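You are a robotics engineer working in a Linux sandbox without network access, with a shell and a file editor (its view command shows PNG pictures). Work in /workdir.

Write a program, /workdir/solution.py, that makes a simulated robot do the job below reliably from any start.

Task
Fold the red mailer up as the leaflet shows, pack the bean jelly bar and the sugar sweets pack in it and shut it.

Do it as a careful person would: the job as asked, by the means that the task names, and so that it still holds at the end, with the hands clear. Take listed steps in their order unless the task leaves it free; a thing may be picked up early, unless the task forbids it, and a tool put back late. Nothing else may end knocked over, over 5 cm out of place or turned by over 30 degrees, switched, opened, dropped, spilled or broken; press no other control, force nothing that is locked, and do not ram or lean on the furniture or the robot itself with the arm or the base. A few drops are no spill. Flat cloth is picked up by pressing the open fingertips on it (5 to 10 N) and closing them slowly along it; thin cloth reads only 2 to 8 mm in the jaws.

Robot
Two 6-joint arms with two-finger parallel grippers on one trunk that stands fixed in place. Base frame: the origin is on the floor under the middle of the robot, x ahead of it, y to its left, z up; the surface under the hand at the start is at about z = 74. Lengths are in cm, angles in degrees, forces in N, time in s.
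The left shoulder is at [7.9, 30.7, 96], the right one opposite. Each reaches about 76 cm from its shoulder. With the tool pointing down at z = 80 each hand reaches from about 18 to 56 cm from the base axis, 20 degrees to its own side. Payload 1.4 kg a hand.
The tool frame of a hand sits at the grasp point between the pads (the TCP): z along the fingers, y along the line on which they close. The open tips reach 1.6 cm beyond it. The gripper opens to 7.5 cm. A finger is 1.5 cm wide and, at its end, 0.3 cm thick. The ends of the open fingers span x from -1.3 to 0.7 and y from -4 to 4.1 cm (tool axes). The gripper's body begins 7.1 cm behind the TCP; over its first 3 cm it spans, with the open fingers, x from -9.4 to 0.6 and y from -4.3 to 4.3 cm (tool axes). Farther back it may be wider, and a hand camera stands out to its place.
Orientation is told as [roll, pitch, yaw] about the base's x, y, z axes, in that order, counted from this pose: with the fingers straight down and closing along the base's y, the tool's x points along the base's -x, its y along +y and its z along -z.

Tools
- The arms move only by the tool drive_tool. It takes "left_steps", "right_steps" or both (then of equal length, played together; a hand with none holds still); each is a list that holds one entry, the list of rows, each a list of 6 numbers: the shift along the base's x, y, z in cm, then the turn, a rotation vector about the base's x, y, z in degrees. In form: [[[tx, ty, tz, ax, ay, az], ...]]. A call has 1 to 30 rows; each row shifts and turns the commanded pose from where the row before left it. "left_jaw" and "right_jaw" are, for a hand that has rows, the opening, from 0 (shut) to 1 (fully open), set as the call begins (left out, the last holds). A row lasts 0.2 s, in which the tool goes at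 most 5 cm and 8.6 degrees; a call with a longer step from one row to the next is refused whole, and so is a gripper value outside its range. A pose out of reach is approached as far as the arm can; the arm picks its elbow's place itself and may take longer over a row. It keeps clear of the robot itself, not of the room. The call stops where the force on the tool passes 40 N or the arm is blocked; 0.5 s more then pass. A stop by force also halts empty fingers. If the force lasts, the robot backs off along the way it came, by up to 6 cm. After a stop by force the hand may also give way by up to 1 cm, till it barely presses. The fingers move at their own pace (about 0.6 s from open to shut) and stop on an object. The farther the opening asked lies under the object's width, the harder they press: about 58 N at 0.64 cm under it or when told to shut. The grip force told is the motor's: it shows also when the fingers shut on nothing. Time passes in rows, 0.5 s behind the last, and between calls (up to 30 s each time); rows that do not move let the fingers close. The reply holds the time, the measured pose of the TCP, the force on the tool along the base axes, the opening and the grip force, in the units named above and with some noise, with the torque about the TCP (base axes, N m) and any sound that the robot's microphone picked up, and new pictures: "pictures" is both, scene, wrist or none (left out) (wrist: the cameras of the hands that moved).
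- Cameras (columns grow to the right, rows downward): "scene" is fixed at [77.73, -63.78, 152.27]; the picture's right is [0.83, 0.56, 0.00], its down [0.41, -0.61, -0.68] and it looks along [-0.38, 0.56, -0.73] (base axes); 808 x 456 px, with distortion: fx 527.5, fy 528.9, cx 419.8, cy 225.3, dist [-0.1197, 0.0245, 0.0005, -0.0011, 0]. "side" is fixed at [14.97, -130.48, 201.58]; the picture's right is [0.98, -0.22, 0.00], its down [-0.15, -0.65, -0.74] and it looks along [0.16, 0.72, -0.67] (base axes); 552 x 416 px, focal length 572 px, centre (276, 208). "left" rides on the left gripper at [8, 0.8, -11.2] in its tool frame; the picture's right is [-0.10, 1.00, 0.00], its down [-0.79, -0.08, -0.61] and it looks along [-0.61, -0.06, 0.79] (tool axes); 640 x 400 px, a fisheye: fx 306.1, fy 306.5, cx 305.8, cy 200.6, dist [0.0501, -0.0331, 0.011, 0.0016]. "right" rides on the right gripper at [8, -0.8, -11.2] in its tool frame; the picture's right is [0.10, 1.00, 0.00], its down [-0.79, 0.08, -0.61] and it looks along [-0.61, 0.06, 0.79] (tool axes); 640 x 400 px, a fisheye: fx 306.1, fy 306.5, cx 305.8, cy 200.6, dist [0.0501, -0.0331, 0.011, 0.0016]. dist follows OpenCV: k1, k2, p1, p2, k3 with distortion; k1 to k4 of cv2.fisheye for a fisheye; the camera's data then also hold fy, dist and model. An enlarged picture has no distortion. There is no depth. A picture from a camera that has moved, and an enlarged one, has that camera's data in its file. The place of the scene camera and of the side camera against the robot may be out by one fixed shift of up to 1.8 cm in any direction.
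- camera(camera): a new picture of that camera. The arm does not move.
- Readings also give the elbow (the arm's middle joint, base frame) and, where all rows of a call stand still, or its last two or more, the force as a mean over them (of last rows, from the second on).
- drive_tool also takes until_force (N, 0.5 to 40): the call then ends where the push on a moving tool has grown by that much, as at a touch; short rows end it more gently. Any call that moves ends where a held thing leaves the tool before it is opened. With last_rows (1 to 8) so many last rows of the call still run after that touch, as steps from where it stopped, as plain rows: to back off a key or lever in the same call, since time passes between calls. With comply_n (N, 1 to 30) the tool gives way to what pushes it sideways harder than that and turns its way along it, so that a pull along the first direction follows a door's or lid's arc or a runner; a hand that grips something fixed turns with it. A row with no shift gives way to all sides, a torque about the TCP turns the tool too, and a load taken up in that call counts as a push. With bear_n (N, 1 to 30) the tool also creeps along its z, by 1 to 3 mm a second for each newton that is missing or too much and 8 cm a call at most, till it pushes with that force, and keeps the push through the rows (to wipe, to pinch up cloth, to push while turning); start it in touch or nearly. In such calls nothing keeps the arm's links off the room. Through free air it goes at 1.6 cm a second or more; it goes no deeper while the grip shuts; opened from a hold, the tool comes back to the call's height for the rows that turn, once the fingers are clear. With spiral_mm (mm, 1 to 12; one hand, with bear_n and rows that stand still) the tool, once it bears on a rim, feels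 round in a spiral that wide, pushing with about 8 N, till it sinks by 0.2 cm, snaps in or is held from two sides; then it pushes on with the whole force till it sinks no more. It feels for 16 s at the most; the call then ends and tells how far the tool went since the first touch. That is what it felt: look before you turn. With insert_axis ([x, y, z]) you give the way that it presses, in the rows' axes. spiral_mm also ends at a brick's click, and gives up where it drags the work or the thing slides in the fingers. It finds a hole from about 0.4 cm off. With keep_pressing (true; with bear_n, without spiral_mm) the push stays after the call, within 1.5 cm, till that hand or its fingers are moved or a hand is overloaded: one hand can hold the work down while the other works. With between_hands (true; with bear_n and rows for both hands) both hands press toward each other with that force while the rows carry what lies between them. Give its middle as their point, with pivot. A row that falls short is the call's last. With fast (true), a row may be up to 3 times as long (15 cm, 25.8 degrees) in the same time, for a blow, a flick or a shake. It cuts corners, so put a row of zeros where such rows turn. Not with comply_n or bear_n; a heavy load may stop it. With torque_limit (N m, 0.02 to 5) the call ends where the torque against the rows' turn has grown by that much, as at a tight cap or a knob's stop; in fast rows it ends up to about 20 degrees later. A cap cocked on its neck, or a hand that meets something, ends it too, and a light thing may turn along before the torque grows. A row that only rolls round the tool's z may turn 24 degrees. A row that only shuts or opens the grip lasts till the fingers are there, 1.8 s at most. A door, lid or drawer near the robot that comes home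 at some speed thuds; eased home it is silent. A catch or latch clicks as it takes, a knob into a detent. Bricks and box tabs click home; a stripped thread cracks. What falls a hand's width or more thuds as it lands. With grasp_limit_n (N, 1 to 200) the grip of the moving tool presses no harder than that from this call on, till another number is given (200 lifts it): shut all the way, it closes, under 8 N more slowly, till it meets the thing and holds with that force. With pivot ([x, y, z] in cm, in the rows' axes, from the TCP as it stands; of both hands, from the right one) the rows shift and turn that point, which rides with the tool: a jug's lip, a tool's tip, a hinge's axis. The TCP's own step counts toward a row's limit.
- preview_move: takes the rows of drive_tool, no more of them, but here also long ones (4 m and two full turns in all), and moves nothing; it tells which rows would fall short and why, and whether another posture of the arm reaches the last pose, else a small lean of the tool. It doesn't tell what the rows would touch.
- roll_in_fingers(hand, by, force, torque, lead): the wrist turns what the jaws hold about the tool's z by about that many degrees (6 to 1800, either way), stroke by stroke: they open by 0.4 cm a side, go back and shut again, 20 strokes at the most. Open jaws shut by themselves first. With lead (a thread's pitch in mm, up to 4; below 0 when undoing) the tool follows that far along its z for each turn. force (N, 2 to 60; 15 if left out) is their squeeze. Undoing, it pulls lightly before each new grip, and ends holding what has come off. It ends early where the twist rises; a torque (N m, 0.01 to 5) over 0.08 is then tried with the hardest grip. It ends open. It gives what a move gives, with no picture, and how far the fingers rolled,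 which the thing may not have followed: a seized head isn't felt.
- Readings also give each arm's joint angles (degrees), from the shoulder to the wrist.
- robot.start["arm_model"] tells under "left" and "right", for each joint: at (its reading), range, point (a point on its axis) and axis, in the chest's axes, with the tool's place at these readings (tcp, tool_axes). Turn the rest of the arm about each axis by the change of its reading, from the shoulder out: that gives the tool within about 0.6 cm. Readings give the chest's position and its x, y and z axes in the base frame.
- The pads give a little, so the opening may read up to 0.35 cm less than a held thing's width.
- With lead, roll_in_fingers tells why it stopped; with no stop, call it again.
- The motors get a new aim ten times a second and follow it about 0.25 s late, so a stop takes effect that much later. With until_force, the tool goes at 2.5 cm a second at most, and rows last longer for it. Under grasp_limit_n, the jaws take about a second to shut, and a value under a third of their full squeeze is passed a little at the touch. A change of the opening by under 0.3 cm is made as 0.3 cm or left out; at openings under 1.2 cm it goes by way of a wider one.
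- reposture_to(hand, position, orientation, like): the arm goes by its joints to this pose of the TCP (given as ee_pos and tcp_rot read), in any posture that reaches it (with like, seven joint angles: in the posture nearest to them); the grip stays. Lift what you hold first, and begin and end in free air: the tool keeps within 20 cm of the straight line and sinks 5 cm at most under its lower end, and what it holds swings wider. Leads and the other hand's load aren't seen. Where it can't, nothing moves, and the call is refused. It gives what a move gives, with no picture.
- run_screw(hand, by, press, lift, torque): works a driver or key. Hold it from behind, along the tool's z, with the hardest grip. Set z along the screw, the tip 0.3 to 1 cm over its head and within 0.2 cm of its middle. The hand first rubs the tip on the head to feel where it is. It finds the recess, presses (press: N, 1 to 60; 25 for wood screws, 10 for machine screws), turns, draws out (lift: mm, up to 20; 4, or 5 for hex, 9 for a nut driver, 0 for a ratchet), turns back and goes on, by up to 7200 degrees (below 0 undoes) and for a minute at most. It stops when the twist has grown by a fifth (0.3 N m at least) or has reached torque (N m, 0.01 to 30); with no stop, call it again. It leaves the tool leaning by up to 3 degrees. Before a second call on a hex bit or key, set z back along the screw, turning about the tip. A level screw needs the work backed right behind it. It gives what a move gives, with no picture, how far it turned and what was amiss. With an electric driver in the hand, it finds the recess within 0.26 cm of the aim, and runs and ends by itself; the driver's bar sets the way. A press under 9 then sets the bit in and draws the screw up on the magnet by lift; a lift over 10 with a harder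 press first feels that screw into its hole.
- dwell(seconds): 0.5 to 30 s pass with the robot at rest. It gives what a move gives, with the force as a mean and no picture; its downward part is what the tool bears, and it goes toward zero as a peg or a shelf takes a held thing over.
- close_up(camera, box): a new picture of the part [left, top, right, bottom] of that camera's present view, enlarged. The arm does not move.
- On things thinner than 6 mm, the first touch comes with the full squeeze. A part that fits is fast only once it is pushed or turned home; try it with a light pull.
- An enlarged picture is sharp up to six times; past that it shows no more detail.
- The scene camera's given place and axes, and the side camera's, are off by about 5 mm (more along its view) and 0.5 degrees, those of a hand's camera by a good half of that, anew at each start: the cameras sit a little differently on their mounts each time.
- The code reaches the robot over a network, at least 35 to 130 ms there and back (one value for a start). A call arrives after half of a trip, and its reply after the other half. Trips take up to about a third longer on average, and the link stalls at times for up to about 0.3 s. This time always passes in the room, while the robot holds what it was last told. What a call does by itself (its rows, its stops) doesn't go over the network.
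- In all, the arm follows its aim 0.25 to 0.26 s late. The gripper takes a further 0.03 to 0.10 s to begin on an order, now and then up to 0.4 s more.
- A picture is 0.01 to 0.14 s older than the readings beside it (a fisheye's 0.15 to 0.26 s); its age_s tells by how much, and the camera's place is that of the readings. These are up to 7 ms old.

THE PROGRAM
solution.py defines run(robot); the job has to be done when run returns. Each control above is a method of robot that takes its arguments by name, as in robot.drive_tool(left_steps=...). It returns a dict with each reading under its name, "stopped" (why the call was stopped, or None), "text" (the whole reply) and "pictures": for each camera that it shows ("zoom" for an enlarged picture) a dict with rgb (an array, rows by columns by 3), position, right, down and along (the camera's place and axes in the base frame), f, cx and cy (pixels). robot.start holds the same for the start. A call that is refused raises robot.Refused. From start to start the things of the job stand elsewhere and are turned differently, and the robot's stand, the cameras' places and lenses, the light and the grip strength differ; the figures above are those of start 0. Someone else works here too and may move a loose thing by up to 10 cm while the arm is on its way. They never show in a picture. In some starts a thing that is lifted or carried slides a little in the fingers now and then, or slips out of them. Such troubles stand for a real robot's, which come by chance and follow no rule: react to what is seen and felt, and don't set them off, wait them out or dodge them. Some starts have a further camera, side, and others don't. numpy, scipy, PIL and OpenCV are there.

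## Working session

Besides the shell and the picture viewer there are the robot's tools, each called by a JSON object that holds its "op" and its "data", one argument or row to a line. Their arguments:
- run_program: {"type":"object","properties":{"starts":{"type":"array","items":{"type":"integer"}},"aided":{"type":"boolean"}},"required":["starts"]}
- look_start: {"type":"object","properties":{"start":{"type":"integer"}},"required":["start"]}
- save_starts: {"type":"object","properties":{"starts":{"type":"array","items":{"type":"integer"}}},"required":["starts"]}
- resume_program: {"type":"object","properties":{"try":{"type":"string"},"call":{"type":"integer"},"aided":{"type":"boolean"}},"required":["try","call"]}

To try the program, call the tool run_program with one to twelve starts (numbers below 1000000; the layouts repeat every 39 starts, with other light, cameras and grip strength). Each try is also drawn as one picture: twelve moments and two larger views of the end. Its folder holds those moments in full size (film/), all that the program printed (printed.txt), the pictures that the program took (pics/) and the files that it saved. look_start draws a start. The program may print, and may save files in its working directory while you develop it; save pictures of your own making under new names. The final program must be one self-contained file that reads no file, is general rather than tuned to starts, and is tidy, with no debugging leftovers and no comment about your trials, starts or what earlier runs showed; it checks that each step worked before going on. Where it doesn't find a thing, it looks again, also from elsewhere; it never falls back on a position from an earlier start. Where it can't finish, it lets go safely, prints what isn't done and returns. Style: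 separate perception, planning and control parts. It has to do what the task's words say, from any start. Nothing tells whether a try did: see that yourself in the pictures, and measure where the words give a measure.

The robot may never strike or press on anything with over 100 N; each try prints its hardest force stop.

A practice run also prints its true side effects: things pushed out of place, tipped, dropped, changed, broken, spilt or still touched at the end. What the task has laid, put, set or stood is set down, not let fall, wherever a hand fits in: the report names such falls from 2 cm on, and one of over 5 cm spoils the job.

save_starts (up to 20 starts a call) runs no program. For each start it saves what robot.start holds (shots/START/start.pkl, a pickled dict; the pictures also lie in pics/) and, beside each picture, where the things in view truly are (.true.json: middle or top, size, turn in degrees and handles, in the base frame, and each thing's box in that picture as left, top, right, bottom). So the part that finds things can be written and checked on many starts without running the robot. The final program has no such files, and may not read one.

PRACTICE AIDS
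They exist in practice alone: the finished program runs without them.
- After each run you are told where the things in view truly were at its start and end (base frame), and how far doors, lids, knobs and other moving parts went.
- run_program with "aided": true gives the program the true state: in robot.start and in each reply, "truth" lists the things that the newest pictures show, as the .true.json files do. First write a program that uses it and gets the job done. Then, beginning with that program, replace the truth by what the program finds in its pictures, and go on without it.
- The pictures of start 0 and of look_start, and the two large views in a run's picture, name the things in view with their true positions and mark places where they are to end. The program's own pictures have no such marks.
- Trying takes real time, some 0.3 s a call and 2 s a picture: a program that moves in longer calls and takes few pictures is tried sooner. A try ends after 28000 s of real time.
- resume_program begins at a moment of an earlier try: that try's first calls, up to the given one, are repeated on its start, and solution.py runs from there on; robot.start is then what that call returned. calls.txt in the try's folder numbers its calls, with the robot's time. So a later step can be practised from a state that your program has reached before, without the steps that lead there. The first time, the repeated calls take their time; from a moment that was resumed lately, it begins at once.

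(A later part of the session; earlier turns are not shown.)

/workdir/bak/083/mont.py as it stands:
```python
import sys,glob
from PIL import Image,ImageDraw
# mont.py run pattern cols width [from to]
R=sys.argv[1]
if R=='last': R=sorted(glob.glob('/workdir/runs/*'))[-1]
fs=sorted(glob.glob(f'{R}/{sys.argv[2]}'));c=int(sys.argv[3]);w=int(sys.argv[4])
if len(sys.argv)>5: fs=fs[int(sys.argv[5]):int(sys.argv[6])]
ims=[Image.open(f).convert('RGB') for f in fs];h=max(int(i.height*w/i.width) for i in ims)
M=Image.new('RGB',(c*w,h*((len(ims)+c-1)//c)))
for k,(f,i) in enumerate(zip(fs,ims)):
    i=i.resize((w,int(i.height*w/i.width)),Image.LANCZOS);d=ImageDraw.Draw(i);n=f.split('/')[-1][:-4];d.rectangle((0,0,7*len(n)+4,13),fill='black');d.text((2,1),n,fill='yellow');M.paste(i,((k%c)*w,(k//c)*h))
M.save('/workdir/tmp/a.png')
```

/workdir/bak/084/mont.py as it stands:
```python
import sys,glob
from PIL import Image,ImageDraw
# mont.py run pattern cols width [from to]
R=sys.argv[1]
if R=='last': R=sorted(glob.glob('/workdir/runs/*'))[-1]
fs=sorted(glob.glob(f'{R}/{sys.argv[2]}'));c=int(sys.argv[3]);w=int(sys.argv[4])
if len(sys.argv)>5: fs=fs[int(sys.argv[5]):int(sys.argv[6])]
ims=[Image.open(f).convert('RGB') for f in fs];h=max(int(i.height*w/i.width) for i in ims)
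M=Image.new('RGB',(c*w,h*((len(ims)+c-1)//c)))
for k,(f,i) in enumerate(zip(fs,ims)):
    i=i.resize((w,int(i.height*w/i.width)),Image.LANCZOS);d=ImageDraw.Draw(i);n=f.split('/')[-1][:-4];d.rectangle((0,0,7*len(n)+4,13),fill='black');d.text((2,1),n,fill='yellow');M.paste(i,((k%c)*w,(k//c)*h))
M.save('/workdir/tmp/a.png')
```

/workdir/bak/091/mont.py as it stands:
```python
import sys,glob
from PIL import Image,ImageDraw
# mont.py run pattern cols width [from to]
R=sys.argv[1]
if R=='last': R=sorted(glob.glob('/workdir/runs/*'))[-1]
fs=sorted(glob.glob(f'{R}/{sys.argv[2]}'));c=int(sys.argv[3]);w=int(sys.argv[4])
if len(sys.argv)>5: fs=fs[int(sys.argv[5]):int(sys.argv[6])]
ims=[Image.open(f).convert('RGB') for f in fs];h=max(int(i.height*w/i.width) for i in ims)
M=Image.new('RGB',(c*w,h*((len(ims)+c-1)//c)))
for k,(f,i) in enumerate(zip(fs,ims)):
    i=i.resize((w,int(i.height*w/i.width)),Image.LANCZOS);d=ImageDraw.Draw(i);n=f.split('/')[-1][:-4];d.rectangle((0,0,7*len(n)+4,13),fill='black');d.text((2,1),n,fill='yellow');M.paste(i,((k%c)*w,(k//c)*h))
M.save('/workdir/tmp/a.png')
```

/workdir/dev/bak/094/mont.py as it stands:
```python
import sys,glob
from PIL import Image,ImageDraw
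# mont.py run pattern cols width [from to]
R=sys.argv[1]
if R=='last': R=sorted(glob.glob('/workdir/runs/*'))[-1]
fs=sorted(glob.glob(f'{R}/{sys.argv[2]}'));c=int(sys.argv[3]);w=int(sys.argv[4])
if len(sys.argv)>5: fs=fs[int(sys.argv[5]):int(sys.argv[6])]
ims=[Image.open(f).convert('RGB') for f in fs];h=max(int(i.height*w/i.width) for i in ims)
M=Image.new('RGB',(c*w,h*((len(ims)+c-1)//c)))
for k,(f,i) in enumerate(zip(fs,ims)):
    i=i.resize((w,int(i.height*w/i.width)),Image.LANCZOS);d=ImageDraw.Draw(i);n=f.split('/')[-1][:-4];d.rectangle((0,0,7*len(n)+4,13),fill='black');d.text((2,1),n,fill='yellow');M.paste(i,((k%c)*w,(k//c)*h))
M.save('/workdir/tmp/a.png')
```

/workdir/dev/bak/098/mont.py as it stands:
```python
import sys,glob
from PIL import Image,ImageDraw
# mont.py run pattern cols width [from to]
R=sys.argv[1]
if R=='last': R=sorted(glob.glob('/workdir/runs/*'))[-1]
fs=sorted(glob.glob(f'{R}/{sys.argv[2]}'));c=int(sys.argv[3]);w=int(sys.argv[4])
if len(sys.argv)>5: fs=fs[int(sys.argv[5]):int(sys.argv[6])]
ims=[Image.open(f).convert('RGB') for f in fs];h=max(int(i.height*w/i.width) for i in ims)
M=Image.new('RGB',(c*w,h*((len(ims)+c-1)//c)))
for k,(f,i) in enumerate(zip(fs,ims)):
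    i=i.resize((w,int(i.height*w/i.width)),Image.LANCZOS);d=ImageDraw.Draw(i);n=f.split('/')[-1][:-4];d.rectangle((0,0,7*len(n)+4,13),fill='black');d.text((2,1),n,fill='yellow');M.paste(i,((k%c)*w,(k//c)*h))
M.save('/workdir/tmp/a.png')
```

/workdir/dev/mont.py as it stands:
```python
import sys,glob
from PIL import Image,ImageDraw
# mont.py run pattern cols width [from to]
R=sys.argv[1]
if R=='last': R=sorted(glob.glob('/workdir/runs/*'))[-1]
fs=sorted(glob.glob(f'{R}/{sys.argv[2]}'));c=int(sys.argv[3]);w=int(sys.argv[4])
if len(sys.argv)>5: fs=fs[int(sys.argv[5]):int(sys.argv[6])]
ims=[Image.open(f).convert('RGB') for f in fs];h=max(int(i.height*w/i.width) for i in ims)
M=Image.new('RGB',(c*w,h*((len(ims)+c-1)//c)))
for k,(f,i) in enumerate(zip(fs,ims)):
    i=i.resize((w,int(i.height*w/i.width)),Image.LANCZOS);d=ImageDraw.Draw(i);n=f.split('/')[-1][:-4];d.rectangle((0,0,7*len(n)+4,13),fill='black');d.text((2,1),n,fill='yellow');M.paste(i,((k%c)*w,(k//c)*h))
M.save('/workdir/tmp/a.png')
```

```bash
cd /workdir && cat dev/z_hook.py && sed -n 530,580p runs/098_start1076/calls.txt | cut -c1-260; ls runs/098_start1076 | head -20; cat runs/098_start1076/printed.txt
```

```text
# dev-only hooks
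import pickle, os, sys, time, traceback
LOG = open('log.txt', 'a')
OPT = dict(override=True, resume=None, until=None, keep=True)
def log(*a):
    def f(x):
        if isinstance(x, np.ndarray): return np.round(x, 1).tolist()
        if isinstance(x, (float, np.floating)): return round(float(x), 2)
        if isinstance(x, dict): return ' '.join(f'{k}={f(v)}' for k, v in x.items())
        if isinstance(x, (list, tuple)): return [f(v) for v in x]
        return x
    print(*[f(x) for x in a], file=LOG, flush=True)
TRUE_NAMES = {'inner wall': 'inner', 'front ear': 'front_ear', 'back ear': 'back_ear', 'wall top': 'rim', 'outer wall': 'outer', 'front wall': 'front', 'back wall': 'back', 'lid': 'lid', 'lid wing': 'wing', 'tuck flap': 'tuck'}
def short(n):
    w = n.split()[2:]; tag = {'left': 'L', 'right': 'R'}.get(w[0], '')
    return TRUE_NAMES[' '.join(w[1:] if tag else w)] + tag
def caller(depth=2, n=3):
    f = sys._getframe(depth); w = []
    while f:
        if f.f_code.co_name not in ('<lambda>', 'persist', 'call', 'send', 'move', 'wrapped', 'hooked_look', '<dictcomp>', '<listcomp>') and isinstance(f.f_locals.get('self'), Crew): w.append(f'{f.f_code.co_name}:{f.f_lineno}')
        f = f.f_back
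    return '<'.join(w[:n])
class Spy:
    def __init__(self, robot):
        self.r = robot; self.start = robot.start; self.Refused = robot.Refused; self.n = 0; self.T = {}; self.fresh = {}; self.last = robot.start; self.note(robot.start); self.calls = open('where.txt', 'a')
    def note(self, r):
        for t in r.get('truth', []) or []:
            if r.get('pictures') or t['name'] not in self.T: self.T[t['name']] = t; self.fresh[t['name']] = self.n
    def __getattr__(self, name):
        def call(**kw):
            r = getattr(self.r, name)(**kw); self.n += 1; self.note(r)
            if 'left_ee_pos' in r: self.last = r
            L = self.last; m = [s for s in SIDES if s + '_steps' in kw]
            print(self.n, round(L['t'], 1), name, kw.get('camera', ''), caller(), *[f"{s[0]}{len(kw[s + '_steps'][0])} p{np.round(L[s + '_ee_pos'], 1).tolist()} F{np.round(L[s + '_ft_force']).astype(int).tolist()} g{L[s + '_finger_gap']} M{np.round(L[s + '_torque'], 1).tolist()}" for s in m], file=self.calls, flush=True)
            for line in r.get('text', '').split('\n'):
                if line.strip() and not line.startswith(('t:', 'left_', 'right_', 'chest', 'truth', 'stops so far')) and name not in ('camera', 'close_up', 'preview_move') and 'joints allow' not in line: log(f'  [{self.n}] !', line[:200], caller(n=2))
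            return r
        return call
    def since(self, n): return {k: t for k, t in self.T.items() if self.fresh[k] > n}
PIVOT_Y = {'back_ear': 9.86, 'front_ear': -9.86, 'wing': 19.35}
def true_state(T, est):
    """true pose (or None), angles seen, and the floor's roll, in the estimate's terms"""
    raw = {short(n): t['now'] for n, t in T.items() if 'now' in t and n.startswith('red mailer')}
    A = {**est.angles, 'back': est.angles['back'] + est.angles['floor'], **raw, 'floor': 0.0}
    F = panel_frames(np.eye(4), A); P, Q = [], []
    for n, t in T.items():
        if 'now' in t and n.startswith('red mailer'):
            p = PANELS[short(n)]
            if all(k in raw or k == 'floor' for k in lineage(p.name)[:-1]) and (p.parent in (None, 'floor') or len(raw) < 8):
                c = p.point + EY * PIVOT_Y.get(p.name[:-1], 0)
                for d in (-5, 5): P.append(apply(F[p.name], c + d * p.axis)); Q.append(vec(*t['pivot']) + d * vec(*t['axis']))
    if len(P) < 4: return None, {k: v for k, v in raw.items() if k != 'back'}, 0.0
    P, Q = np.array(P), np.array(Q); R = Rotation.align_vectors(Q - Q.mean(0), P - P.mean(0))[0].as_matrix()
    M = frame(R, Q.mean(0) - R @ P.mean(0)); yaw = heading(R[:, 0]); L = rotvec(-EZ * yaw) @ R
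    raw['floor'] = float(np.degrees(np.arctan2(-L[2, 1], L[1, 1])))
    if 'back' in raw: raw['back'] -= raw['floor']
    crease = apply(M, PANELS['back'].point); o = crease - rotvec(EZ * yaw) @ PANELS['back'].point
    return flat_pose(o[0], o[1], TABLE, yaw), raw, (float(np.degrees(np.arcsin(R[2, 0]))), o[2] - TABLE)
def where(P): return np.array([P[0, 3], P[1, 3], wrap(heading(P[:3, 0]) + 90)])
_View = View.__init__
def _view_init(self, camera, data, reply):
    _View(self, camera, data, reply); self.raw = (camera, data, reply)
View.__init__ = _view_init
def packed_view(v):
    c, d, r = v.raw
    return c, {**d, 'rgb': cv2.imencode('.png', np.ascontiguousarray(d['rgb']), [cv2.IMWRITE_PNG_COMPRESSION, 1])[1]}, {a: b for a, b in r.items() if a not in ('pictures', 'text', 'truth')}
def snapshot(est): return dict(tune=est.tune.copy(), pose=est.pose.copy(), angles=dict(est.angles), cov=est.cov.copy(), filled=est.filled)
STAT = {}
_fit, _misfit = Estimate.fit, Silhouettes.misfit
def _hfit(self, *a, **k):
    STAT['match'] = r = _fit(self, *a, **k); return r
def _hmis(self):
    STAT['mis'] = r = _misfit(self); return r
Estimate.fit, Silhouettes.misfit = _hfit, _hmis
def hook_eyes(name):
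    inner = getattr(Eyes, name)
    def hooked_look(self, *a, **k):
        R, est = self.robot, self.estimate
        if OPT['resume']: return
        if getattr(self, 'inside', 0):
            log('    (lost)', STAT); return inner(self, *a, **k)
        n0, prior, t0 = R.n, snapshot(est), time.process_time(); self.got = []; self.inside = 1; STAT.clear()
        try: return inner(self, *a, **k)
        finally:
            self.inside = 0; cpu = time.process_time() - t0; T = R.since(n0)
            P, A, roll = true_state(T, est); told = self.__dict__.setdefault('told', {})
            if OPT['keep']: pickle.dump(dict(kind=name, args=a, kw=k, prior=prior, post=snapshot(est), locked=set(self.locked), views=[packed_view(v) for v in self.got], truth=T, at=caller(1)), open(f'L{R.n:04d}.pkl', 'wb'))
            off = where(est.pose) - where(P) if P is not None else np.zeros(3); off[2] = wrap(off[2])
            shown = {}
            for key, v in est.angles.items():
                if key in A and abs(v - A[key]) > 3.0: shown[key] = f'{v:.0f}(T{A[key]:.0f})'; told[key] = v
                elif abs(v - told.get(key, 0)) > 3.0: shown[key] = f'{v:.0f}' + '?' * (key not in A and bool(T)); told[key] = v
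            bad = np.linalg.norm(off[:2]) > 2.0 or abs(off[2]) > 5 or any(abs(est.angles[key] - v) > 14 for key, v in A.items())
            if name != 'tune' or bad or a[0] == 'right' and getattr(self, 'tn', 0) % 6 == 0:
                log(f"[{R.n}] {R.last['t']:.0f}s {caller(1, 2)}", where(est.pose), 'off', off if P is not None else '-', shown, f"m{STAT.get('match', 0):.2f}/{STAT.get('mis', 0):.2f} {cpu:.0f}s", *(['roll', roll] if P is not None and (abs(roll[0]) > 2 or abs(roll[1]) > .5) else []), 'BAD' * int(bad))
            if name == 'tune' and a[0] == 'right': self.tn = getattr(self, 'tn', 0) + 1
            if bad and OPT['override'] and name != 'tune':
                est.tune, est.cov = prior['tune'], prior['cov']; est.expect(2.0, **A)
                if P is not None: est.expect_at(P, .6, 1.5)
    setattr(Eyes, name, hooked_look)
for _n in ('look', 'search', 'tune'): hook_eyes(_n)
for _n in ('view', 'enlarged'):
    def _wrap(inner):
        def wrapped(self, *a, **k):
            v = inner(self, *a, **k); self.__dict__.setdefault('got', []).append(v); del self.got[:-8]; return v
        return wrapped
    setattr(Eyes, _n, _wrap(getattr(Eyes, _n)))
_find_item = find_item
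def find_item(item, estimate, view, centre, reach, level=TABLE):
    likeness, pose = _find_item(item, estimate, view, centre, reach); t = SPY.T.get(item.name)
    if OPT['keep']: pickle.dump(dict(item=item.name, prior=snapshot(estimate), views=[packed_view(view)], centre=centre, reach=reach, level=level, truth=t), open(f'I{SPY.n:04d}.pkl', 'wb'))
    log(f'  [{SPY.n}] {item.name[:4]} {view.camera} {likeness:.2f}', np.array([*pose[:2, 3], heading(pose[:3, 0])]), *(['true', t['centre'], t['yaw'], t['tilt'], 'old' * (SPY.fresh[item.name] < SPY.n)] if t else []))
    return likeness, pose
_mishap = Mishap.__init__
def _hmishap(self, *a):
    _mishap(self, *a); log(f'  [{SPY.n}] MISHAP', *a, caller(1))
Mishap.__init__ = _hmishap
def save_job(job, tag):
    H, E = job.hands, job.eyes
    pickle.dump(dict(est=snapshot(job.estimate), hands={k: v for k, v in H.__dict__.items() if k not in ('robot', 'estimate', 'reply')}, n=SPY.n, T=SPY.T, fresh=SPY.fresh, last={a: b for a, b in H.reply.items() if a not in ('pictures', 'truth')},
                     fixed={c: {**p.__dict__, 'rgb': None} for c, p in E.fixed.items()}, places={i.name: p for i, p in E.places.items()}, locked=E.locked, eyes={k: v for k, v in E.__dict__.items() if k not in ('robot', 'estimate', 'hands', 'fixed', 'places', 'got')},
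                     job={k: v for k, v in job.__dict__.items() if k not in ('estimate', 'hands', 'eyes', 'holding')}, holding=job.holding and (job.holding[0], job.holding[1].__name__), tag=tag), open(f'S{SPY.n:04d}.pkl', 'wb'))
def load_job(job, path):
    S = pickle.load(open(path, 'rb')); job.estimate.__dict__.update(S['est']); job.hands.__dict__.update(S['hands']); job.hands.reply = SPY.last = S['last']
    SPY.n, SPY.T, SPY.fresh = S['n'], S['T'], S['fresh']; job.__dict__.update(S['job']); job.eyes.__dict__.update(S['eyes'])
    job.holding = S['holding'] and (S['holding'][0], globals()[S['holding'][1]])
    job.eyes.fixed = {}
    for c, d in S['fixed'].items(): p = Picture.__new__(Picture); p.__dict__.update(d); job.eyes.fixed[c] = p
    job.eyes.places = {i: S['places'][i.name] for i in (BAR, PACK) if i.name in S['places']}
_persist = Crew.persist
class Enough(BaseException): pass
def _hpersist(self, what, act, done, *a, **k):
    if OPT['resume']:
        if not what.startswith(OPT['resume'][1]): return
        load_job(self, OPT['resume'][0]); OPT['resume'] = None; RESUMED.append(1)
    if OPT['until'] and what.startswith(OPT['until']): save_job(self, what); log(f'== [{SPY.n}] until', what); raise Enough
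    def logged(count):
        save_job(self, what); log(f'== [{SPY.n}] {what} #{count}'); act(count)
    return _persist(self, what, logged, done, *a, **k)
Crew.persist = _hpersist
RESUMED = []
for _n in ('survey', 'locate', 'free_hands', 'park', 'line_up'):
    def _skip(inner):
        def wrapped(self, *a, **k):
            if not OPT['resume']: return inner(self, *a, **k)
        return wrapped
    setattr(Job, _n, _skip(getattr(Job, _n)))
_run = run
def run(robot):
    global SPY
    SPY = Spy(robot); t0 = time.time()
    if OPT['resume']: SPY.start = {**robot.start, 'pictures': robot.start.get('pictures') or {}}
    try: _run(SPY)
    except Enough: pass
    except Exception: log(traceback.format_exc()); print('CRASH')
    log('END', SPY.n, 'calls', SPY.last['t'], 's; real', round(time.time() - t0), 'cpu', round(time.process_time()))
def peek(job, tag, side=None, goal=None, cams=('scene', 'side', 'right', 'left'), box=None):
    n0 = SPY.n
    for c in cams:
        if c in job.eyes.fixed: job.eyes.enlarged(c)
        elif c in SIDES: job.eyes.view(c)
    P, A, roll = true_state(SPY.since(n0), job.estimate); told = job.__dict__.setdefault('peeked', {})
    ch = {k: round(v) for k, v in A.items() if abs(v - told.get(k, 0)) > 1.5}; told.update({k: A[k] for k in ch}); M = job.pose[:3, :3]
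    if P is not None:
        for n in ('bean jelly bar', 'sugar sweets pack'):
            t = SPY.since(n0).get(n)
            if t and np.linalg.norm(vec(*t['centre'])[:2] - P[:2, 3]) < 9: ch[n[:4]] = [*np.round(apply(inverse(P), t['centre']), 1).tolist(), round((t['yaw'] - heading(P[:3, 0]) + 90) % 180 - 90), t['tilt']]
    log(f'[{SPY.n}] {tag}', where(P) if P is not None else '-', roll, ch, *(['miss', job.hands.miss(side, goal) @ M, 'F', vec(*SPY.last[side + '_ft_force']) @ M, 'plan', goal.force @ M] if side else []))
OPT['peek'] = (); OPT['cams'] = ('scene', 'side')
_move = Hands.move
def _hmove(self, routes, *a, **k):
    _move(self, routes, *a, **k); f = sys._getframe(1)
    while f and not isinstance(f.f_locals.get('self'), Crew): f = f.f_back
    if f and f.f_code.co_name in OPT['peek']:
        side = list(routes)[-1]; r = routes[side]; goal = r[-1] if isinstance(r, list) else r; job = f.f_locals['self']
        tip = apply(inverse(job.pose) @ self.pose(side), goal.point)
        peek(job, f'{f.f_code.co_name}:{f.f_lineno} g{self.gap(side)} at{np.round(tip, 1).tolist()}', side, goal, [side if c == 'own' else c for c in OPT['cams']])
Hands.move = _hmove
_way = Hands.way
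def _hway(self, side, state, goal, by_joints):
    slack = self.estimate.joints_for(side, goal.pose)[1]
    if slack < 0: log(f'  [{SPY.n}] ! slack {slack:.0f}', side, caller(1))
    return _way(self, side, state, goal, by_joints)
Hands.way = _hway
530 1070.2 s drive_tool
531 1071.3 s drive_tool
532 1071.4 s camera
533 1072.3 s camera
534 1074.8 s drive_tool
535 1074.9 s camera
536 1077.5 s drive_tool
537 1078.5 s drive_tool
538 1082.3 s drive_tool
539 1083.4 s drive_tool
540 1087.4 s drive_tool
541 1087.5 s close_up
542 1087.7 s close_up
543 1087.8 s camera
544 1088.0 s camera
545 1092.7 s drive_tool
546 1094.9 s drive_tool
547 1096.0 s drive_tool
548 1097.0 s drive_tool
549 1098.4 s drive_tool
550 1099.3 s drive_tool
551 1100.2 s drive_tool
552 1101.0 s drive_tool
553 1102.4 s drive_tool
554 1103.9 s drive_tool
555 1107.8 s drive_tool
556 1108.8 s drive_tool
557 1108.9 s close_up
558 1109.1 s close_up
559 1109.2 s camera
560 1109.4 s camera
561 1110.2 s camera
562 1111.2 s camera
563 1112.2 s camera
564 1113.2 s camera
565 1115.2 s camera
566 1117.4 s camera
567 1119.7 s camera
568 1124.5 s drive_tool
569 1124.7 s camera
570 1126.4 s camera
571 1128.2 s camera
572 1133.0 s drive_tool
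573 1136.5 s drive_tool
574 1136.6 s camera
575 1138.4 s camera
576 1140.3 s camera
577 1145.9 s drive_tool
578 1148.5 s drive_tool
579 1149.6 s drive_tool
580 1149.7 s camera
calls.txt
film
film.png
pics
printed.txt
solution.py
Stopped (lay the bean jelly bar in). Not done: pack the sweets, bend the wings and the tuck flap, shut the lid.
```

```bash
cd /workdir && cat dev/g_hands.py
```

```text
# ----------------------------------------------------------------------------
# Control: moves to true poses, with a lead for the force to push with and for the joints' friction
# ----------------------------------------------------------------------------
JOINT_FRICTION = vec(0.2, 0.65, 0.3, 0.35, 0.35, 0.3)
JOINT_LIMITS = JOINT_RANGE[:, 0] + (2, 2, FOREARM_BEND + 8, 3, 3, 2), JOINT_RANGE[:, 1] - (2, 2, 2, 3, 3, 2)
SAG = 0.7


class Mishap(Exception):
    """A move went wrong; its step may be tried again."""


class GiveUp(Exception):
    """A step cannot be done."""


def commanded(side, state):
    """The pose to send for joint angles and their leads."""
    return forward(side, np.clip(sum(state), *JOINT_LIMITS))[0]


def row_between(a, b):
    return np.r_[b[:3, 3] - a[:3, 3], turn_of(b[:3, :3] @ a[:3, :3].T)]


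class Hands:
    def __init__(self, robot, estimate):
        self.robot, self.estimate, self.reply = robot, estimate, robot.start
        self.sent, self.rest, self.lead, self.slip = {}, {}, {}, {}
        self.clicks, self.gripping, self.adrift = 0, set(), set()
        for side in SIDES:
            self.anchor(side)

    def anchor(self, side, sag=0.0):
        self.sent[side] = frame(None, -sag * EZ) @ read_pose(self.reply, side)
        self.rest[side] = backward(side, self.sent[side])[0]
        self.lead[side], self.slip[side] = np.zeros(6), np.zeros(6)

    def trim(self, side):
        """In free air: book a hand's standing error, so that the following moves make up for it."""
        error = row_between(commanded(side, [self.rest[side]]), read_pose(self.reply, side))
        if side in self.adrift or np.linalg.norm(error[:3]) > 0.55 or np.linalg.norm(error[3:]) > 1.5:
            self.adrift.discard(side)
            sent = self.sent[side]
            self.sent[side] = frame(rotvec(error[3:]) @ sent[:3, :3], sent[:3, 3] + error[:3])
            self.wait([side])

    def joints(self, side):
        return backward(side, read_pose(self.reply, side))[0]

    def pose(self, side):
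        return self.estimate.tool(side, self.joints(side))

    def aim(self, side):
        return self.estimate.tool(side, self.rest[side])

    def gap(self, side):
        return self.reply[side + "_finger_gap"]

    def balls(self, side):
        return robot_balls(side, self.pose(side), self.gap(side))

    def move(self, routes, step=1.0, jaws=None, by_joints=False, hold=0, **options):
        """Move each hand through its goals, all in step, by so many cm a row."""
        routes = {side: route if isinstance(route, list) else [route] for side, route in routes.items()}
        states = {side: [(self.rest[side], self.lead[side], self.slip[side])] for side in routes}
        for leg in zip(*routes.values()):
            ways = {side: self.way(side, states[side][-1], goal, by_joints) for side, goal in zip(routes, leg)}
            count = max(self.rows_needed(side, way, step) for side, way in ways.items())
            for side, way in ways.items():
                for k in range(count):
                    q, lead = way((k + 1) / count)
                    before, _, slip = states[side][-1]
                    states[side].append((q, lead, np.clip(slip + 2.0 * (q - before), -JOINT_FRICTION, JOINT_FRICTION)))
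        self.send({side: rows[1:] + rows[-1:] * hold for side, rows in states.items()}, jaws or {}, options)

    def way(self, side, state, goal, by_joints):
        q0, lead0, _ = state
        q1, slack = self.estimate.joints_for(side, goal.pose)
        if slack < -8.0:
            raise Mishap("out of reach")
        lead1 = joint_lead(side, q1, goal.force, goal.point, goal.moment)
        start = self.estimate.tool(side, q0)

        def at(s):
            q = q0 + (q1 - q0) * s if by_joints else self.estimate.joints_for(side, blend(start, goal.pose, s))[0]
            return q, lead0 + (lead1 - lead0) * s
        return at

    @staticmethod
    def rows_needed(side, way, step):
        poses = [commanded(side, way(s)) for s in np.linspace(0, 1, 7)]
        rows = np.array([row_between(a, b) for a, b in zip(poses, poses[1:])])
        turn = min(6.5, 4.0 * step)
        need = max(np.linalg.norm(rows[:, :3], axis=1).max() / step, np.linalg.norm(rows[:, 3:], axis=1).max() / turn)
        return max(1, int(np.ceil(6 * need - 0.01)))

    def send(self, states, jaws, options):
        poses = {side: [commanded(side, state) for state in rows] for side, rows in states.items()}
        total = len(next(iter(states.values())))
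        for begin in range(0, total, 30):
            end = min(begin + 30, total)
            call = dict(options)
            for side in states:
                chain = [self.sent[side]] + poses[side][begin:end]
                call[side + "_steps"] = [[row_between(a, b).tolist() for a, b in zip(chain, chain[1:])]]
                if side in jaws:
                    call[side + "_jaw"] = float(np.clip(jaws[side] / OPENING, 0.0, 1.0))
            try:
                self.reply = self.robot.drive_tool(**call)
            except self.robot.Refused as refusal:
                raise Mishap(str(refusal)) from refusal
            for side in states:
                self.sent[side] = poses[side][end - 1]
                self.rest[side], self.lead[side], self.slip[side] = states[side][end - 1]
            self.clicks += "click" in self.reply["text"]
            self.heed(set(states))

    def heed(self, moved):
        """Answer a stop or a shortfall of the last call. Card slipping off fingers that only guide it is no harm."""
        stopped = self.reply["stopped"]
        shortfalls = re.findall(r"short by ([\d.]+) cm and ([\d.]+) degrees", self.reply["text"])
        if stopped:
            harmless = "left the tool" in stopped and not moved & self.gripping
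            for side in sorted(SIDES, key=moved.__contains__):
                self.take_up(side, harmless if side in moved else np.any(self.lead[side]))
            if not harmless:
                raise Mishap(stopped)
        elif any(float(shift) > 1.0 or float(turn) > 5.0 for shift, turn in shortfalls):
            self.adrift |= moved
            for side in moved:
                self.anchor(side, SAG)
            raise Mishap("out of reach")

    def take_up(self, side, going_on):
        """A stop takes aim and lead off both hands; give them back to a hand that is to go on."""
        rest, lead, slip = self.rest[side], self.lead[side], self.slip[side]
        self.anchor(side, SAG)
        self.adrift.add(side)
        if going_on:
            start = self.rest[side]
            shares = np.linspace(0.0, 1.0, 6 + int(np.abs(rest + lead - start).sum() / 4.0))[1:]
            self.send({side: [(start + (rest - start) * s, lead * s, slip * s) for s in shares]}, {}, {})

    def give(self, side, point):
        """How far a point of the tool moves for a newton of lead along each axis."""
        q = self.joints(side)
        here = apply(forward(side, q)[0], point)
        return np.column_stack([apply(forward(side, q + joint_lead(side, q, axis, point))[0], point) - here
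                                for axis in np.eye(3)])

    def miss(self, side, goal):
        return apply(goal.pose, goal.point) - apply(self.pose(side), goal.point)

    def behind(self, side, goal):
        """The newtons that a push lacks, told by how far its point trails the goal."""
        way = unit(goal.force)
        return float(way @ self.miss(side, goal) / (way @ self.give(side, goal.point) @ way))

    def push(self, side, route, spare):
        """Push through goals one at a time, mending the planned force by up to some newtons as the card answers."""
        extra = 0.0
        for goal in route:
            extra = float(np.clip(extra, -np.linalg.norm(goal.force), spare))
            self.move({side: goal.giving(goal.force + extra * unit(goal.force))})
            extra += 0.6 * self.behind(side, goal)

    def steer(self, side, route, spare):
        """Go through goals one at a time, mending the planned force in any direction to keep the point on them."""
        extra = np.zeros(3)
        for goal in route:
            extra = unit(extra) * min(np.linalg.norm(extra), spare)
            self.move({side: goal.giving(goal.force + extra)}, 0.8, hold=1)
            extra = extra + 0.6 * np.linalg.solve(self.give(side, goal.point), self.miss(side, goal))

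    def travel(self, side, goal, gap=None, obstacles=()):
        """Go through free air to a goal, round whatever is in the way."""
        gap = self.gap(side) if gap is None else gap
        room = Room(self.estimate, side, max(gap, self.gap(side)), self.balls(OTHER[side]), obstacles)
        self.move({side: room.way(self.aim(side), goal)}, 4.0, {side: gap}, by_joints=True, hold=2)
        self.trim(side)

    def carry(self, side, goal):
        """Go in a straight line, turning the way that the joints allow."""
        start, end = self.rest[side], self.estimate.joints_for(side, goal.pose)[0]
        route = [Goal(frame(self.estimate.tool(side, start + (end - start) * s)[:3, :3],
                            blend(self.aim(side), goal.pose, s)[:3, 3])) for s in (0.25, 0.5, 0.75)]
        self.move({side: route + [goal]}, 2.5, hold=1)

    def wait(self, sides, rows=2, jaws=None, **options):
        states = {side: [(self.rest[side], self.lead[side], self.slip[side])] * rows for side in sides}
        self.send(states, jaws or {}, options)

    def dwell(self, seconds):
        for begun in range(0, seconds, 30):
            self.reply = self.robot.dwell(seconds=min(30, seconds - begun))

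    def grip(self, side, force, rows=3):
        self.wait([side], rows, {side: 0.0}, grasp_limit_n=force)
        self.gripping.add(side)

    def open(self, side, gap):
        self.gripping.discard(side)
        self.wait([side], 3, {side: gap}, grasp_limit_n=200)

    def ease(self, side):
        """Take the lead off a hand and return where it stands."""
        here = Goal(self.pose(side))
        self.move({side: here})
        return here

    def settle(self, *sides, tries=2):
        """Take out what friction or a load has left of the way."""
        for _ in range(tries):
            off = [side for side in sides
                   if np.linalg.norm(apply(self.pose(side), TIP) - apply(self.aim(side), TIP)) > 0.15]
            if not off:
                return
            for side in off:
                self.slip[side] = self.slip[side] + np.clip(self.rest[side] - self.joints(side), -1.0, 1.0)
            self.wait(off)
```

```bash
cd /workdir && cat > solution.py <<'EOF'
def run(robot):
    print(robot.start.get("text"))
    print([(t["name"], t.get("centre"), t.get("now"), t.get("yaw")) for t in robot.start.get("truth", [])])
    for camera in ("left", "right", "scene"):
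        reply = robot.camera(camera=camera)
    robot.close_up(camera="scene", box=[300, 100, 620, 300])
    print([(t["name"], t.get("centre"), t.get("now"), t.get("yaw")) for t in reply.get("truth", [])])
EOF
```

```text
(no output)
```

{"op": "resume_program", "data": {
  "try": "098_start1076",
  "call": 550,
  "aided": true
}}

```text
start 1076: the program ran to its end; ended at 1100 s after 4 calls; force stops 1, the hardest at 40 N; side effects: gift back is still touched; picture: runs/099_start1076/film.png
truly, at the start (base frame, cm): red mailer middle [26.0, 14.7, 74.1], turned -105.0 degrees; bean jelly bar middle [46.5, 39.4, 74.9], turned -156.0 degrees; red mailer inside top [26.3, 14.6, 74.3], turned -105.0 degrees; sugar sweets pack middle [25.3, -37.3, 74.9], turned 164.0 degrees; red mailer left inner wall middle [31.4, 34.9, 74.1], turned to 0.0 degrees (shut 90.0, open 0.0); red mailer left wall top middle [30.5, 31.6, 74.1], turned to 0.0 degrees (shut 90.0, open 0.0); red mailer left front ear middle [20.1, 30.2, 74.1], turned to -0.0 degrees (shut 90.0, open 0.0); red mailer left outer wall middle [29.6, 28.2, 74.1], turned to 0.0 degrees (shut 90.0, open 0.0); red mailer right inner wall middle [20.5, -5.5, 74.1], turned to 0.0 degrees (shut 90.0, open 0.0); red mailer left back ear middle [38.8, 25.2, 74.1], turned to 0.0 degrees (shut 90.0, open 0.0); red mailer right wall top middle [21.4, -2.2, 74.1], turned to 0.0 degrees (shut 90.0, open 0.0); red mailer right back ear middle [31.8, -0.9, 74.1], turned to 0.0 degrees (shut 90.0, open 0.0); red mailer right lid wing middle [41.7, -2.1, 74.1], turned to 0.0 degrees (shut 90.0, open 0.0)
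truly, at the end (base frame, cm): red mailer middle [39.8, 0.0, 74.1], turned -91.0 degrees; bean jelly bar middle [43.3, -0.1, 75.2], turned 89.0 degrees; red mailer inside top [40.2, 0.0, 74.3], turned -91.0 degrees; sugar sweets pack middle [45.3, -38.7, 74.9], turned 180.0 degrees; red mailer back wall middle [46.4, -0.1, 77.3], turned to 89.8 degrees (shut 90.0, open 0.0); red mailer front wall middle [33.1, 0.1, 77.3], turned to 89.2 degrees (shut 90.0, open 0.0); red mailer left back ear middle [43.5, 10.5, 77.2], turned to 89.6 degrees (shut 90.0, open 0.0); red mailer left inner wall middle [39.8, 10.1, 77.3], turned to 86.0 degrees (shut 90.0, open 0.0); red mailer lid middle [46.4, -0.1, 86.9], turned to 0.8 degrees (shut 90.0, open 0.0); red mailer right back ear middle [43.3, -10.5, 77.2], turned to 89.6 degrees (shut 90.0, open 0.0); red mailer right inner wall middle [39.7, -10.1, 77.4], turned to 92.8 degrees (shut 90.0, open 0.0); red mailer left outer wall middle [39.9, 10.9, 77.3], turned to 89.6 degrees (shut 90.0, open 0.0); red mailer right outer wall middle [39.6, -10.8, 77.3], turned to 89.6 degrees (shut 90.0, open 0.0); red mailer left wall top middle [39.9, 10.5, 80.4], turned to 93.3 degrees (shut 90.0, open 0.0); red mailer right wall top middle [39.6, -10.5, 80.5], turned to 86.6 degrees (shut 90.0, open 0.0); red mailer left front ear middle [36.2, 10.6, 77.2], turned to 89.6 degrees (shut 90.0, open 0.0)
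truly, parts that move: red mailer left inner wall turns from 90 (shut) to 0 (open) degrees: 0 at the start, 0 to 109.5 on the way, 86 at the end; red mailer left wall top turns from 90 (shut) to 0 (open) degrees: 0 at the start, 0 to 98.2 on the way, 93.3 at the end; red mailer left front ear turns from 90 (shut) to 0 (open) degrees: -0 at the start, -24.5 to 149.9 on the way, 89.6 at the end; red mailer left outer wall turns from 90 (shut) to 0 (open) degrees: 0 at the start, 0 to 90.4 on the way, 89.6 at the end; red mailer right inner wall turns from 90 (shut) to 0 (open) degrees: 0 at the start, 0 to 110.5 on the way, 92.8 at the end; red mailer left back ear turns from 90 (shut) to 0 (open) degrees: 0 at the start, 0 to 142.4 on the way, 89.6 at the end; red mailer right wall top turns from 90 (shut) to 0 (open) degrees: 0 at the start, -0.1 to 99.7 on the way, 86.6 at the end; red mailer right back ear turns from 90 (shut) to 0 (open) degrees: 0 at the start, 0 to 142.2 on the way, 89.6 at the end

right_ft_force: [0.9, 0.6, -0.2]
right_mean force: [0.49, 0.71, -0.56]
right_torque: [-0.01, -0.01, -0.01]
right_finger_gap: 2.96
right_gripper_force: 0.1
right_joint angles: [-9.6, -9.7, 0.0, 114.7, 65.9, 70.0, -53.5]
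right_elbow: [3.61, -29.59, 121.97]
left joints allow a turn about the tool's z of: [70.0, -160.0]
chest position: [-0.0, -0.01, 96.0]
chest axes: [[1.0, 0.0, 0.0], [0.0, 1.0, 0.0], [0.0, 0.0, 1.0]]
stops so far: 1, the hardest at 40 N
stopped in row 1 (left hand): the force on the tool passed its limit at 40 N (the readings are from after the stop); the commanded pose is now the measured one
[('red mailer', [39.8, 0.0, 74.1], None, -91.0), ('bean jelly bar', [43.3, -0.1, 75.2], None, 89.0), ('red mailer inside', None, None, -91.0), ('sugar sweets pack', [45.3, -38.7, 74.9], None, 180.0), ('red mailer back wall', [46.4, -0.1, 77.3], 89.8, None), ('red mailer front wall', [33.1, 0.1, 77.3], 89.2, None), ('red mailer left back ear', [43.5, 10.5, 77.2], 89.6, None), ('red mailer left inner wall', [39.8, 10.1, 77.3], 86.0, None), ('red mailer lid', [46.4, -0.1, 86.9], 0.8, None), ('red mailer right back ear', [43.3, -10.5, 77.2], 89.6, None), ('red mailer right inner wall', [39.7, -10.1, 77.4], 92.8, None), ('red mailer left outer wall', [39.9, 10.9, 77.3], 89.6, None), ('red mailer right outer wall', [39.6, -10.8, 77.3], 89.6, None), ('red mailer left wall top', [39.9, 10.5, 80.4], 93.3, None), ('red mailer right wall top', [39.6, -10.5, 80.5], 86.6, None), ('red mailer left front ear', [36.2, 10.6, 77.2], 89.6, None)]
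[('red mailer', [39.8, 0.0, 74.1], None, -91.0), ('bean jelly bar', [43.3, -0.1, 75.2], None, 89.0), ('red mailer inside', None, None, -91.0), ('sugar sweets pack', [45.3, -38.7, 74.9], None, 180.0), ('red mailer back wall', [46.4, -0.1, 77.3], 89.8, None), ('red mailer front wall', [33.1, 0.1, 77.3], 89.2, None), ('red mailer left back ear', [43.5, 10.5, 77.2], 89.6, None), ('red mailer left inner wall', [39.8, 10.1, 77.3], 86.0, None), ('red mailer lid', [46.4, -0.1, 86.9], 0.8, None), ('red mailer right back ear', [43.3, -10.5, 77.2], 89.6, None), ('red mailer right inner wall', [39.7, -10.1, 77.4], 92.8, None), ('red mailer left outer wall', [39.9, 10.9, 77.3], 89.6, None), ('red mailer right outer wall', [39.6, -10.8, 77.3], 89.6, None), ('red mailer left wall top', [39.9, 10.5, 80.4], 93.3, None), ('red mailer right wall top', [39.6, -10.5, 80.5], 86.6, None), ('red mailer left front ear', [36.2, 10.6, 77.2], 89.6, None)]
```

```bash
cd /workdir && cp tmp/sol098.py solution.py && ls -t runs | head -3
```

```text
099_start1076
098_start1058
098_start1055
```

```bash
cd /workdir && head -14 runs/099_start1076/printed.txt | cut -c1-300; ls runs/099_start1076/pics | tail -8; python3 dev/mont.py runs/099_start1076 'pics/*.png' 2 800 2>&1 | tail -1
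```

```text
t: 1099.3
left_ee_pos: [42.26, -1.08, 77.6]
left_tcp_rot: [25.7, -3.0, -89.8]
left_ft_force: [0.8, -0.7, 0.1]
left_mean force: [-0.86, -0.09, 4.44]
left_torque: [-0.03, 0.0, 0.02]
left_finger_gap: 5.51
left_gripper_force: 0.0
left_joint angles: [50.1, 48.3, 0.0, 88.5, 24.0, 107.6, -42.1]
left_elbow: [19.89, 13.31, 113.6]
right_ee_pos: [30.07, -31.68, 97.13]
right_tcp_rot: [4.6, -21.4, 44.6]
right_ft_force: [0.9, 0.6, -0.2]
right_mean force: [0.49, 0.71, -0.56]
604_left.json
604_left.png
605_right.json
605_right.png
606_scene.json
606_scene.png
607_zoom.json
607_zoom.png
```

View /workdir/tmp/a.png

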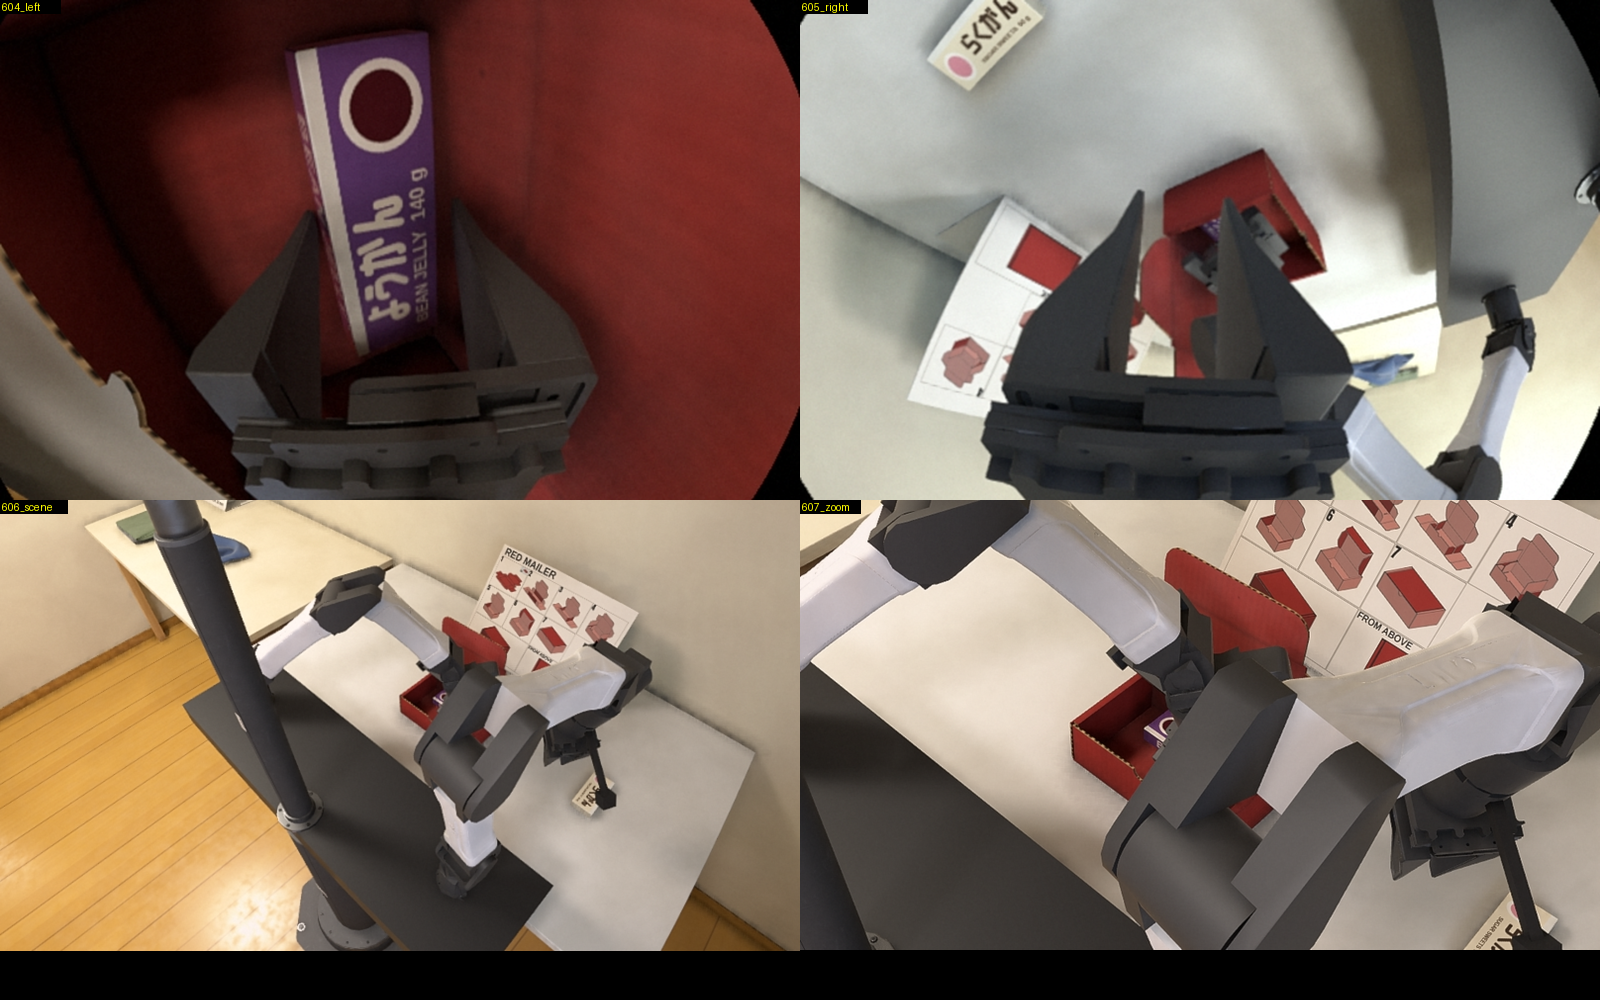

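```bash
cd /workdir && grep -n "def packing_route" -A32 dev/f_plan.py; grep -n "def bed_in_tray" -B3 -A10 dev/f_plan.py; grep -n "def item_grip" -A12 dev/f_plan.py; grep -n "def lookouts" -A14 dev/f_plan.py; grep -n "LEANS" dev/*.py | head; grep -n "def find" -A26 dev/h_eyes.py
```

```text
212:def packing_route(pose, side, item, lean):
213-    """Low beside the tray, up, over its side wall, down, and back, which leaves room for the tuck flap in front."""
214-    goal, stage = item_grip(bed_in_tray(pose, item, True), side, lean), Stage(pose, side)
215-    shifts = (22.0, -4.0, 1.5), (21.0, -4.0, 7.8), (0.0, -4.0, 7.8), (0.0, -2.8 * (item is BAR), 7.2), (0.0, 0.0, 0.6)
216-    return ([goal.shifted(stage.axes @ shift) for shift in shifts]
217-            + [item_grip(bed_in_tray(pose, item), side, lean).raised(0.6)])
218-
219-
220-# -- the flat blank
221-def drag_centres(pose):
222-    """The way of the blank's pivot to the turning spot; it first comes nearer, away from what stands behind it."""
223-    start = apply(pose, PIVOT)
224-    nearer = start - EX * np.clip(apply(pose, OUTLINE)[:, 0].max() - TURNING_ROOM, 0.0, 20.0)
225-    return [*np.linspace(start, nearer, 3, endpoint=False), *np.linspace(nearer, TURNING_SPOT, 6)]
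226-
227-
228-def drag_stroke(pose, target):
229-    """Places of the blank's pivot and turns about it for the next stroke towards a target pose."""
230-    start, end = apply(pose, PIVOT), apply(target, PIVOT)
231-    turn = wrap(heading(target[:3, 0]) - heading(pose[:3, 0]))
232-    turn += np.clip(turn, -DRAG_PLAY, DRAG_PLAY)
233-    shares = np.linspace(0.0, 1.0, 9)
234-    if abs(turn) > 25.0 and np.linalg.norm(start - TURNING_SPOT) > 3.0:
235-        return drag_centres(pose), 0.0 * shares
236-    if abs(turn) > 62.0:
237-        return list(np.linspace(start, TURNING_SPOT, 9)), np.sign(turn) * 60.0 * (shares - 0.5)
238-    return [start + (end - start) * max(2.0 * s - 1.0, 0.0) for s in shares], turn * (shares - 0.5)
239-
240-
241-def lined_up(pose, target):
242-    shift, turn = pose_error(pose, target)
243-    return shift < 2.0 and turn < 4.5
244-
203-    return max(plans, key=lambda plan: min(slack_of(estimate, side, plan[1]), 8.0))
204-
205-
206:def bed_in_tray(pose, item, landing=False):
207-    """Where an item is laid, or first comes down. The bar goes under the upright lid, so its hand leans forward."""
208-    y, tilt = (3.8, 24.0) if item is BAR else (-2.4, -1.0) if landing else (-0.8, 3.0)
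209-    return pose @ frame(None, (0.0, y, CARD)) @ turn_about(vec(0.0, -item.size[1] / 2, 0.0), EX * tilt)
210-
211-
212-def packing_route(pose, side, item, lean):
213-    """Low beside the tray, up, over its side wall, down, and back, which leaves room for the tuck flap in front."""
214-    goal, stage = item_grip(bed_in_tray(pose, item, True), side, lean), Stage(pose, side)
215-    shifts = (22.0, -4.0, 1.5), (21.0, -4.0, 7.8), (0.0, -4.0, 7.8), (0.0, -2.8 * (item is BAR), 7.2), (0.0, 0.0, 0.6)
216-    return ([goal.shifted(stage.axes @ shift) for shift in shifts]
165:def item_grip(pose, side, lean):
166-    return Stage(pose, side).goal((0.0, 0.0, 0.45), (-lean, 0.0, -1.0), EX)
167-
168-
169-def best_grip(estimate, side, pose, leans):
170-    """The item's pose, or its pose turned end for end, and the lean at which it is reached best; None if too far."""
171-    best, merit = None, -np.inf
172-    for turned in (pose, nudged(pose, 0.0, 0.0, 180.0)):
173-        for lean in leans:
174-            goal = item_grip(turned, side, lean)
175-            slack = slack_of(estimate, side, goal.from_behind(5.0))
176-            room = card_gap(robot_balls(side, goal.pose, OPENING)[FINGERS.stop:], estimate.frames(), PANELS)
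177-            worth = min(slack, 12.0) + 3.0 * min(room, WANTED_ROOM) - abs(lean)
81:def lookouts(side):
82-    return [hovering(side, *view) for view in (
83-        ((46, 36, 100), 10, 25, 10), ((48, 22, 102), -10, 30, 0), ((33, 44, 98), 20), ((38, 16, 104), -20))]
84-
85-
86-class Room:
87-    """What one arm has to keep clear of: the table, the mailer, other things, the trunk and the other arm."""
88-
89-    def __init__(self, estimate, side, gap, other, obstacles):
90-        self.side, self.gap, self.other, self.obstacles = side, gap, other, obstacles
91-        self.estimate, self.frames = estimate, estimate.frames()
92-
93-    def at(self, tool):
94-        balls = robot_balls(self.side, tool, self.gap)
95-        return min(card_gap(balls, self.frames, PANELS), trunk_gap(balls), ball_gap(balls, self.other) / 2,
dev/f_plan.py:9:PACKING_LEANS, ALL_LEANS = np.arange(0.0, 0.5, 0.15), np.arange(-0.3, 0.8, 0.15)
dev/i_job.py:185:        return best_grip(self.estimate, nearer_hand(pose), pose, PACKING_LEANS) is not None
dev/i_job.py:192:            grip = best_grip(self.estimate, side, seen, PACKING_LEANS if to_pack else ALL_LEANS)
dev/i_job.py:195:            grip = grip or best_grip(self.estimate, side, near_end(side, item, seen), ALL_LEANS)
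63:    def find(self, item, cameras, centre=(48.0, 0.0), reach=54.0, like_enough=0.66):
64-        """Whether one of some cameras sees the item; the first that does gives its place."""
65-        for camera in cameras:
66-            likeness, pose = find_item(item, self.estimate, self.view(camera), centre, reach)
67-            if likeness > like_enough:
68-                self.places[item] = pose
69-                return True
70-        return False
```

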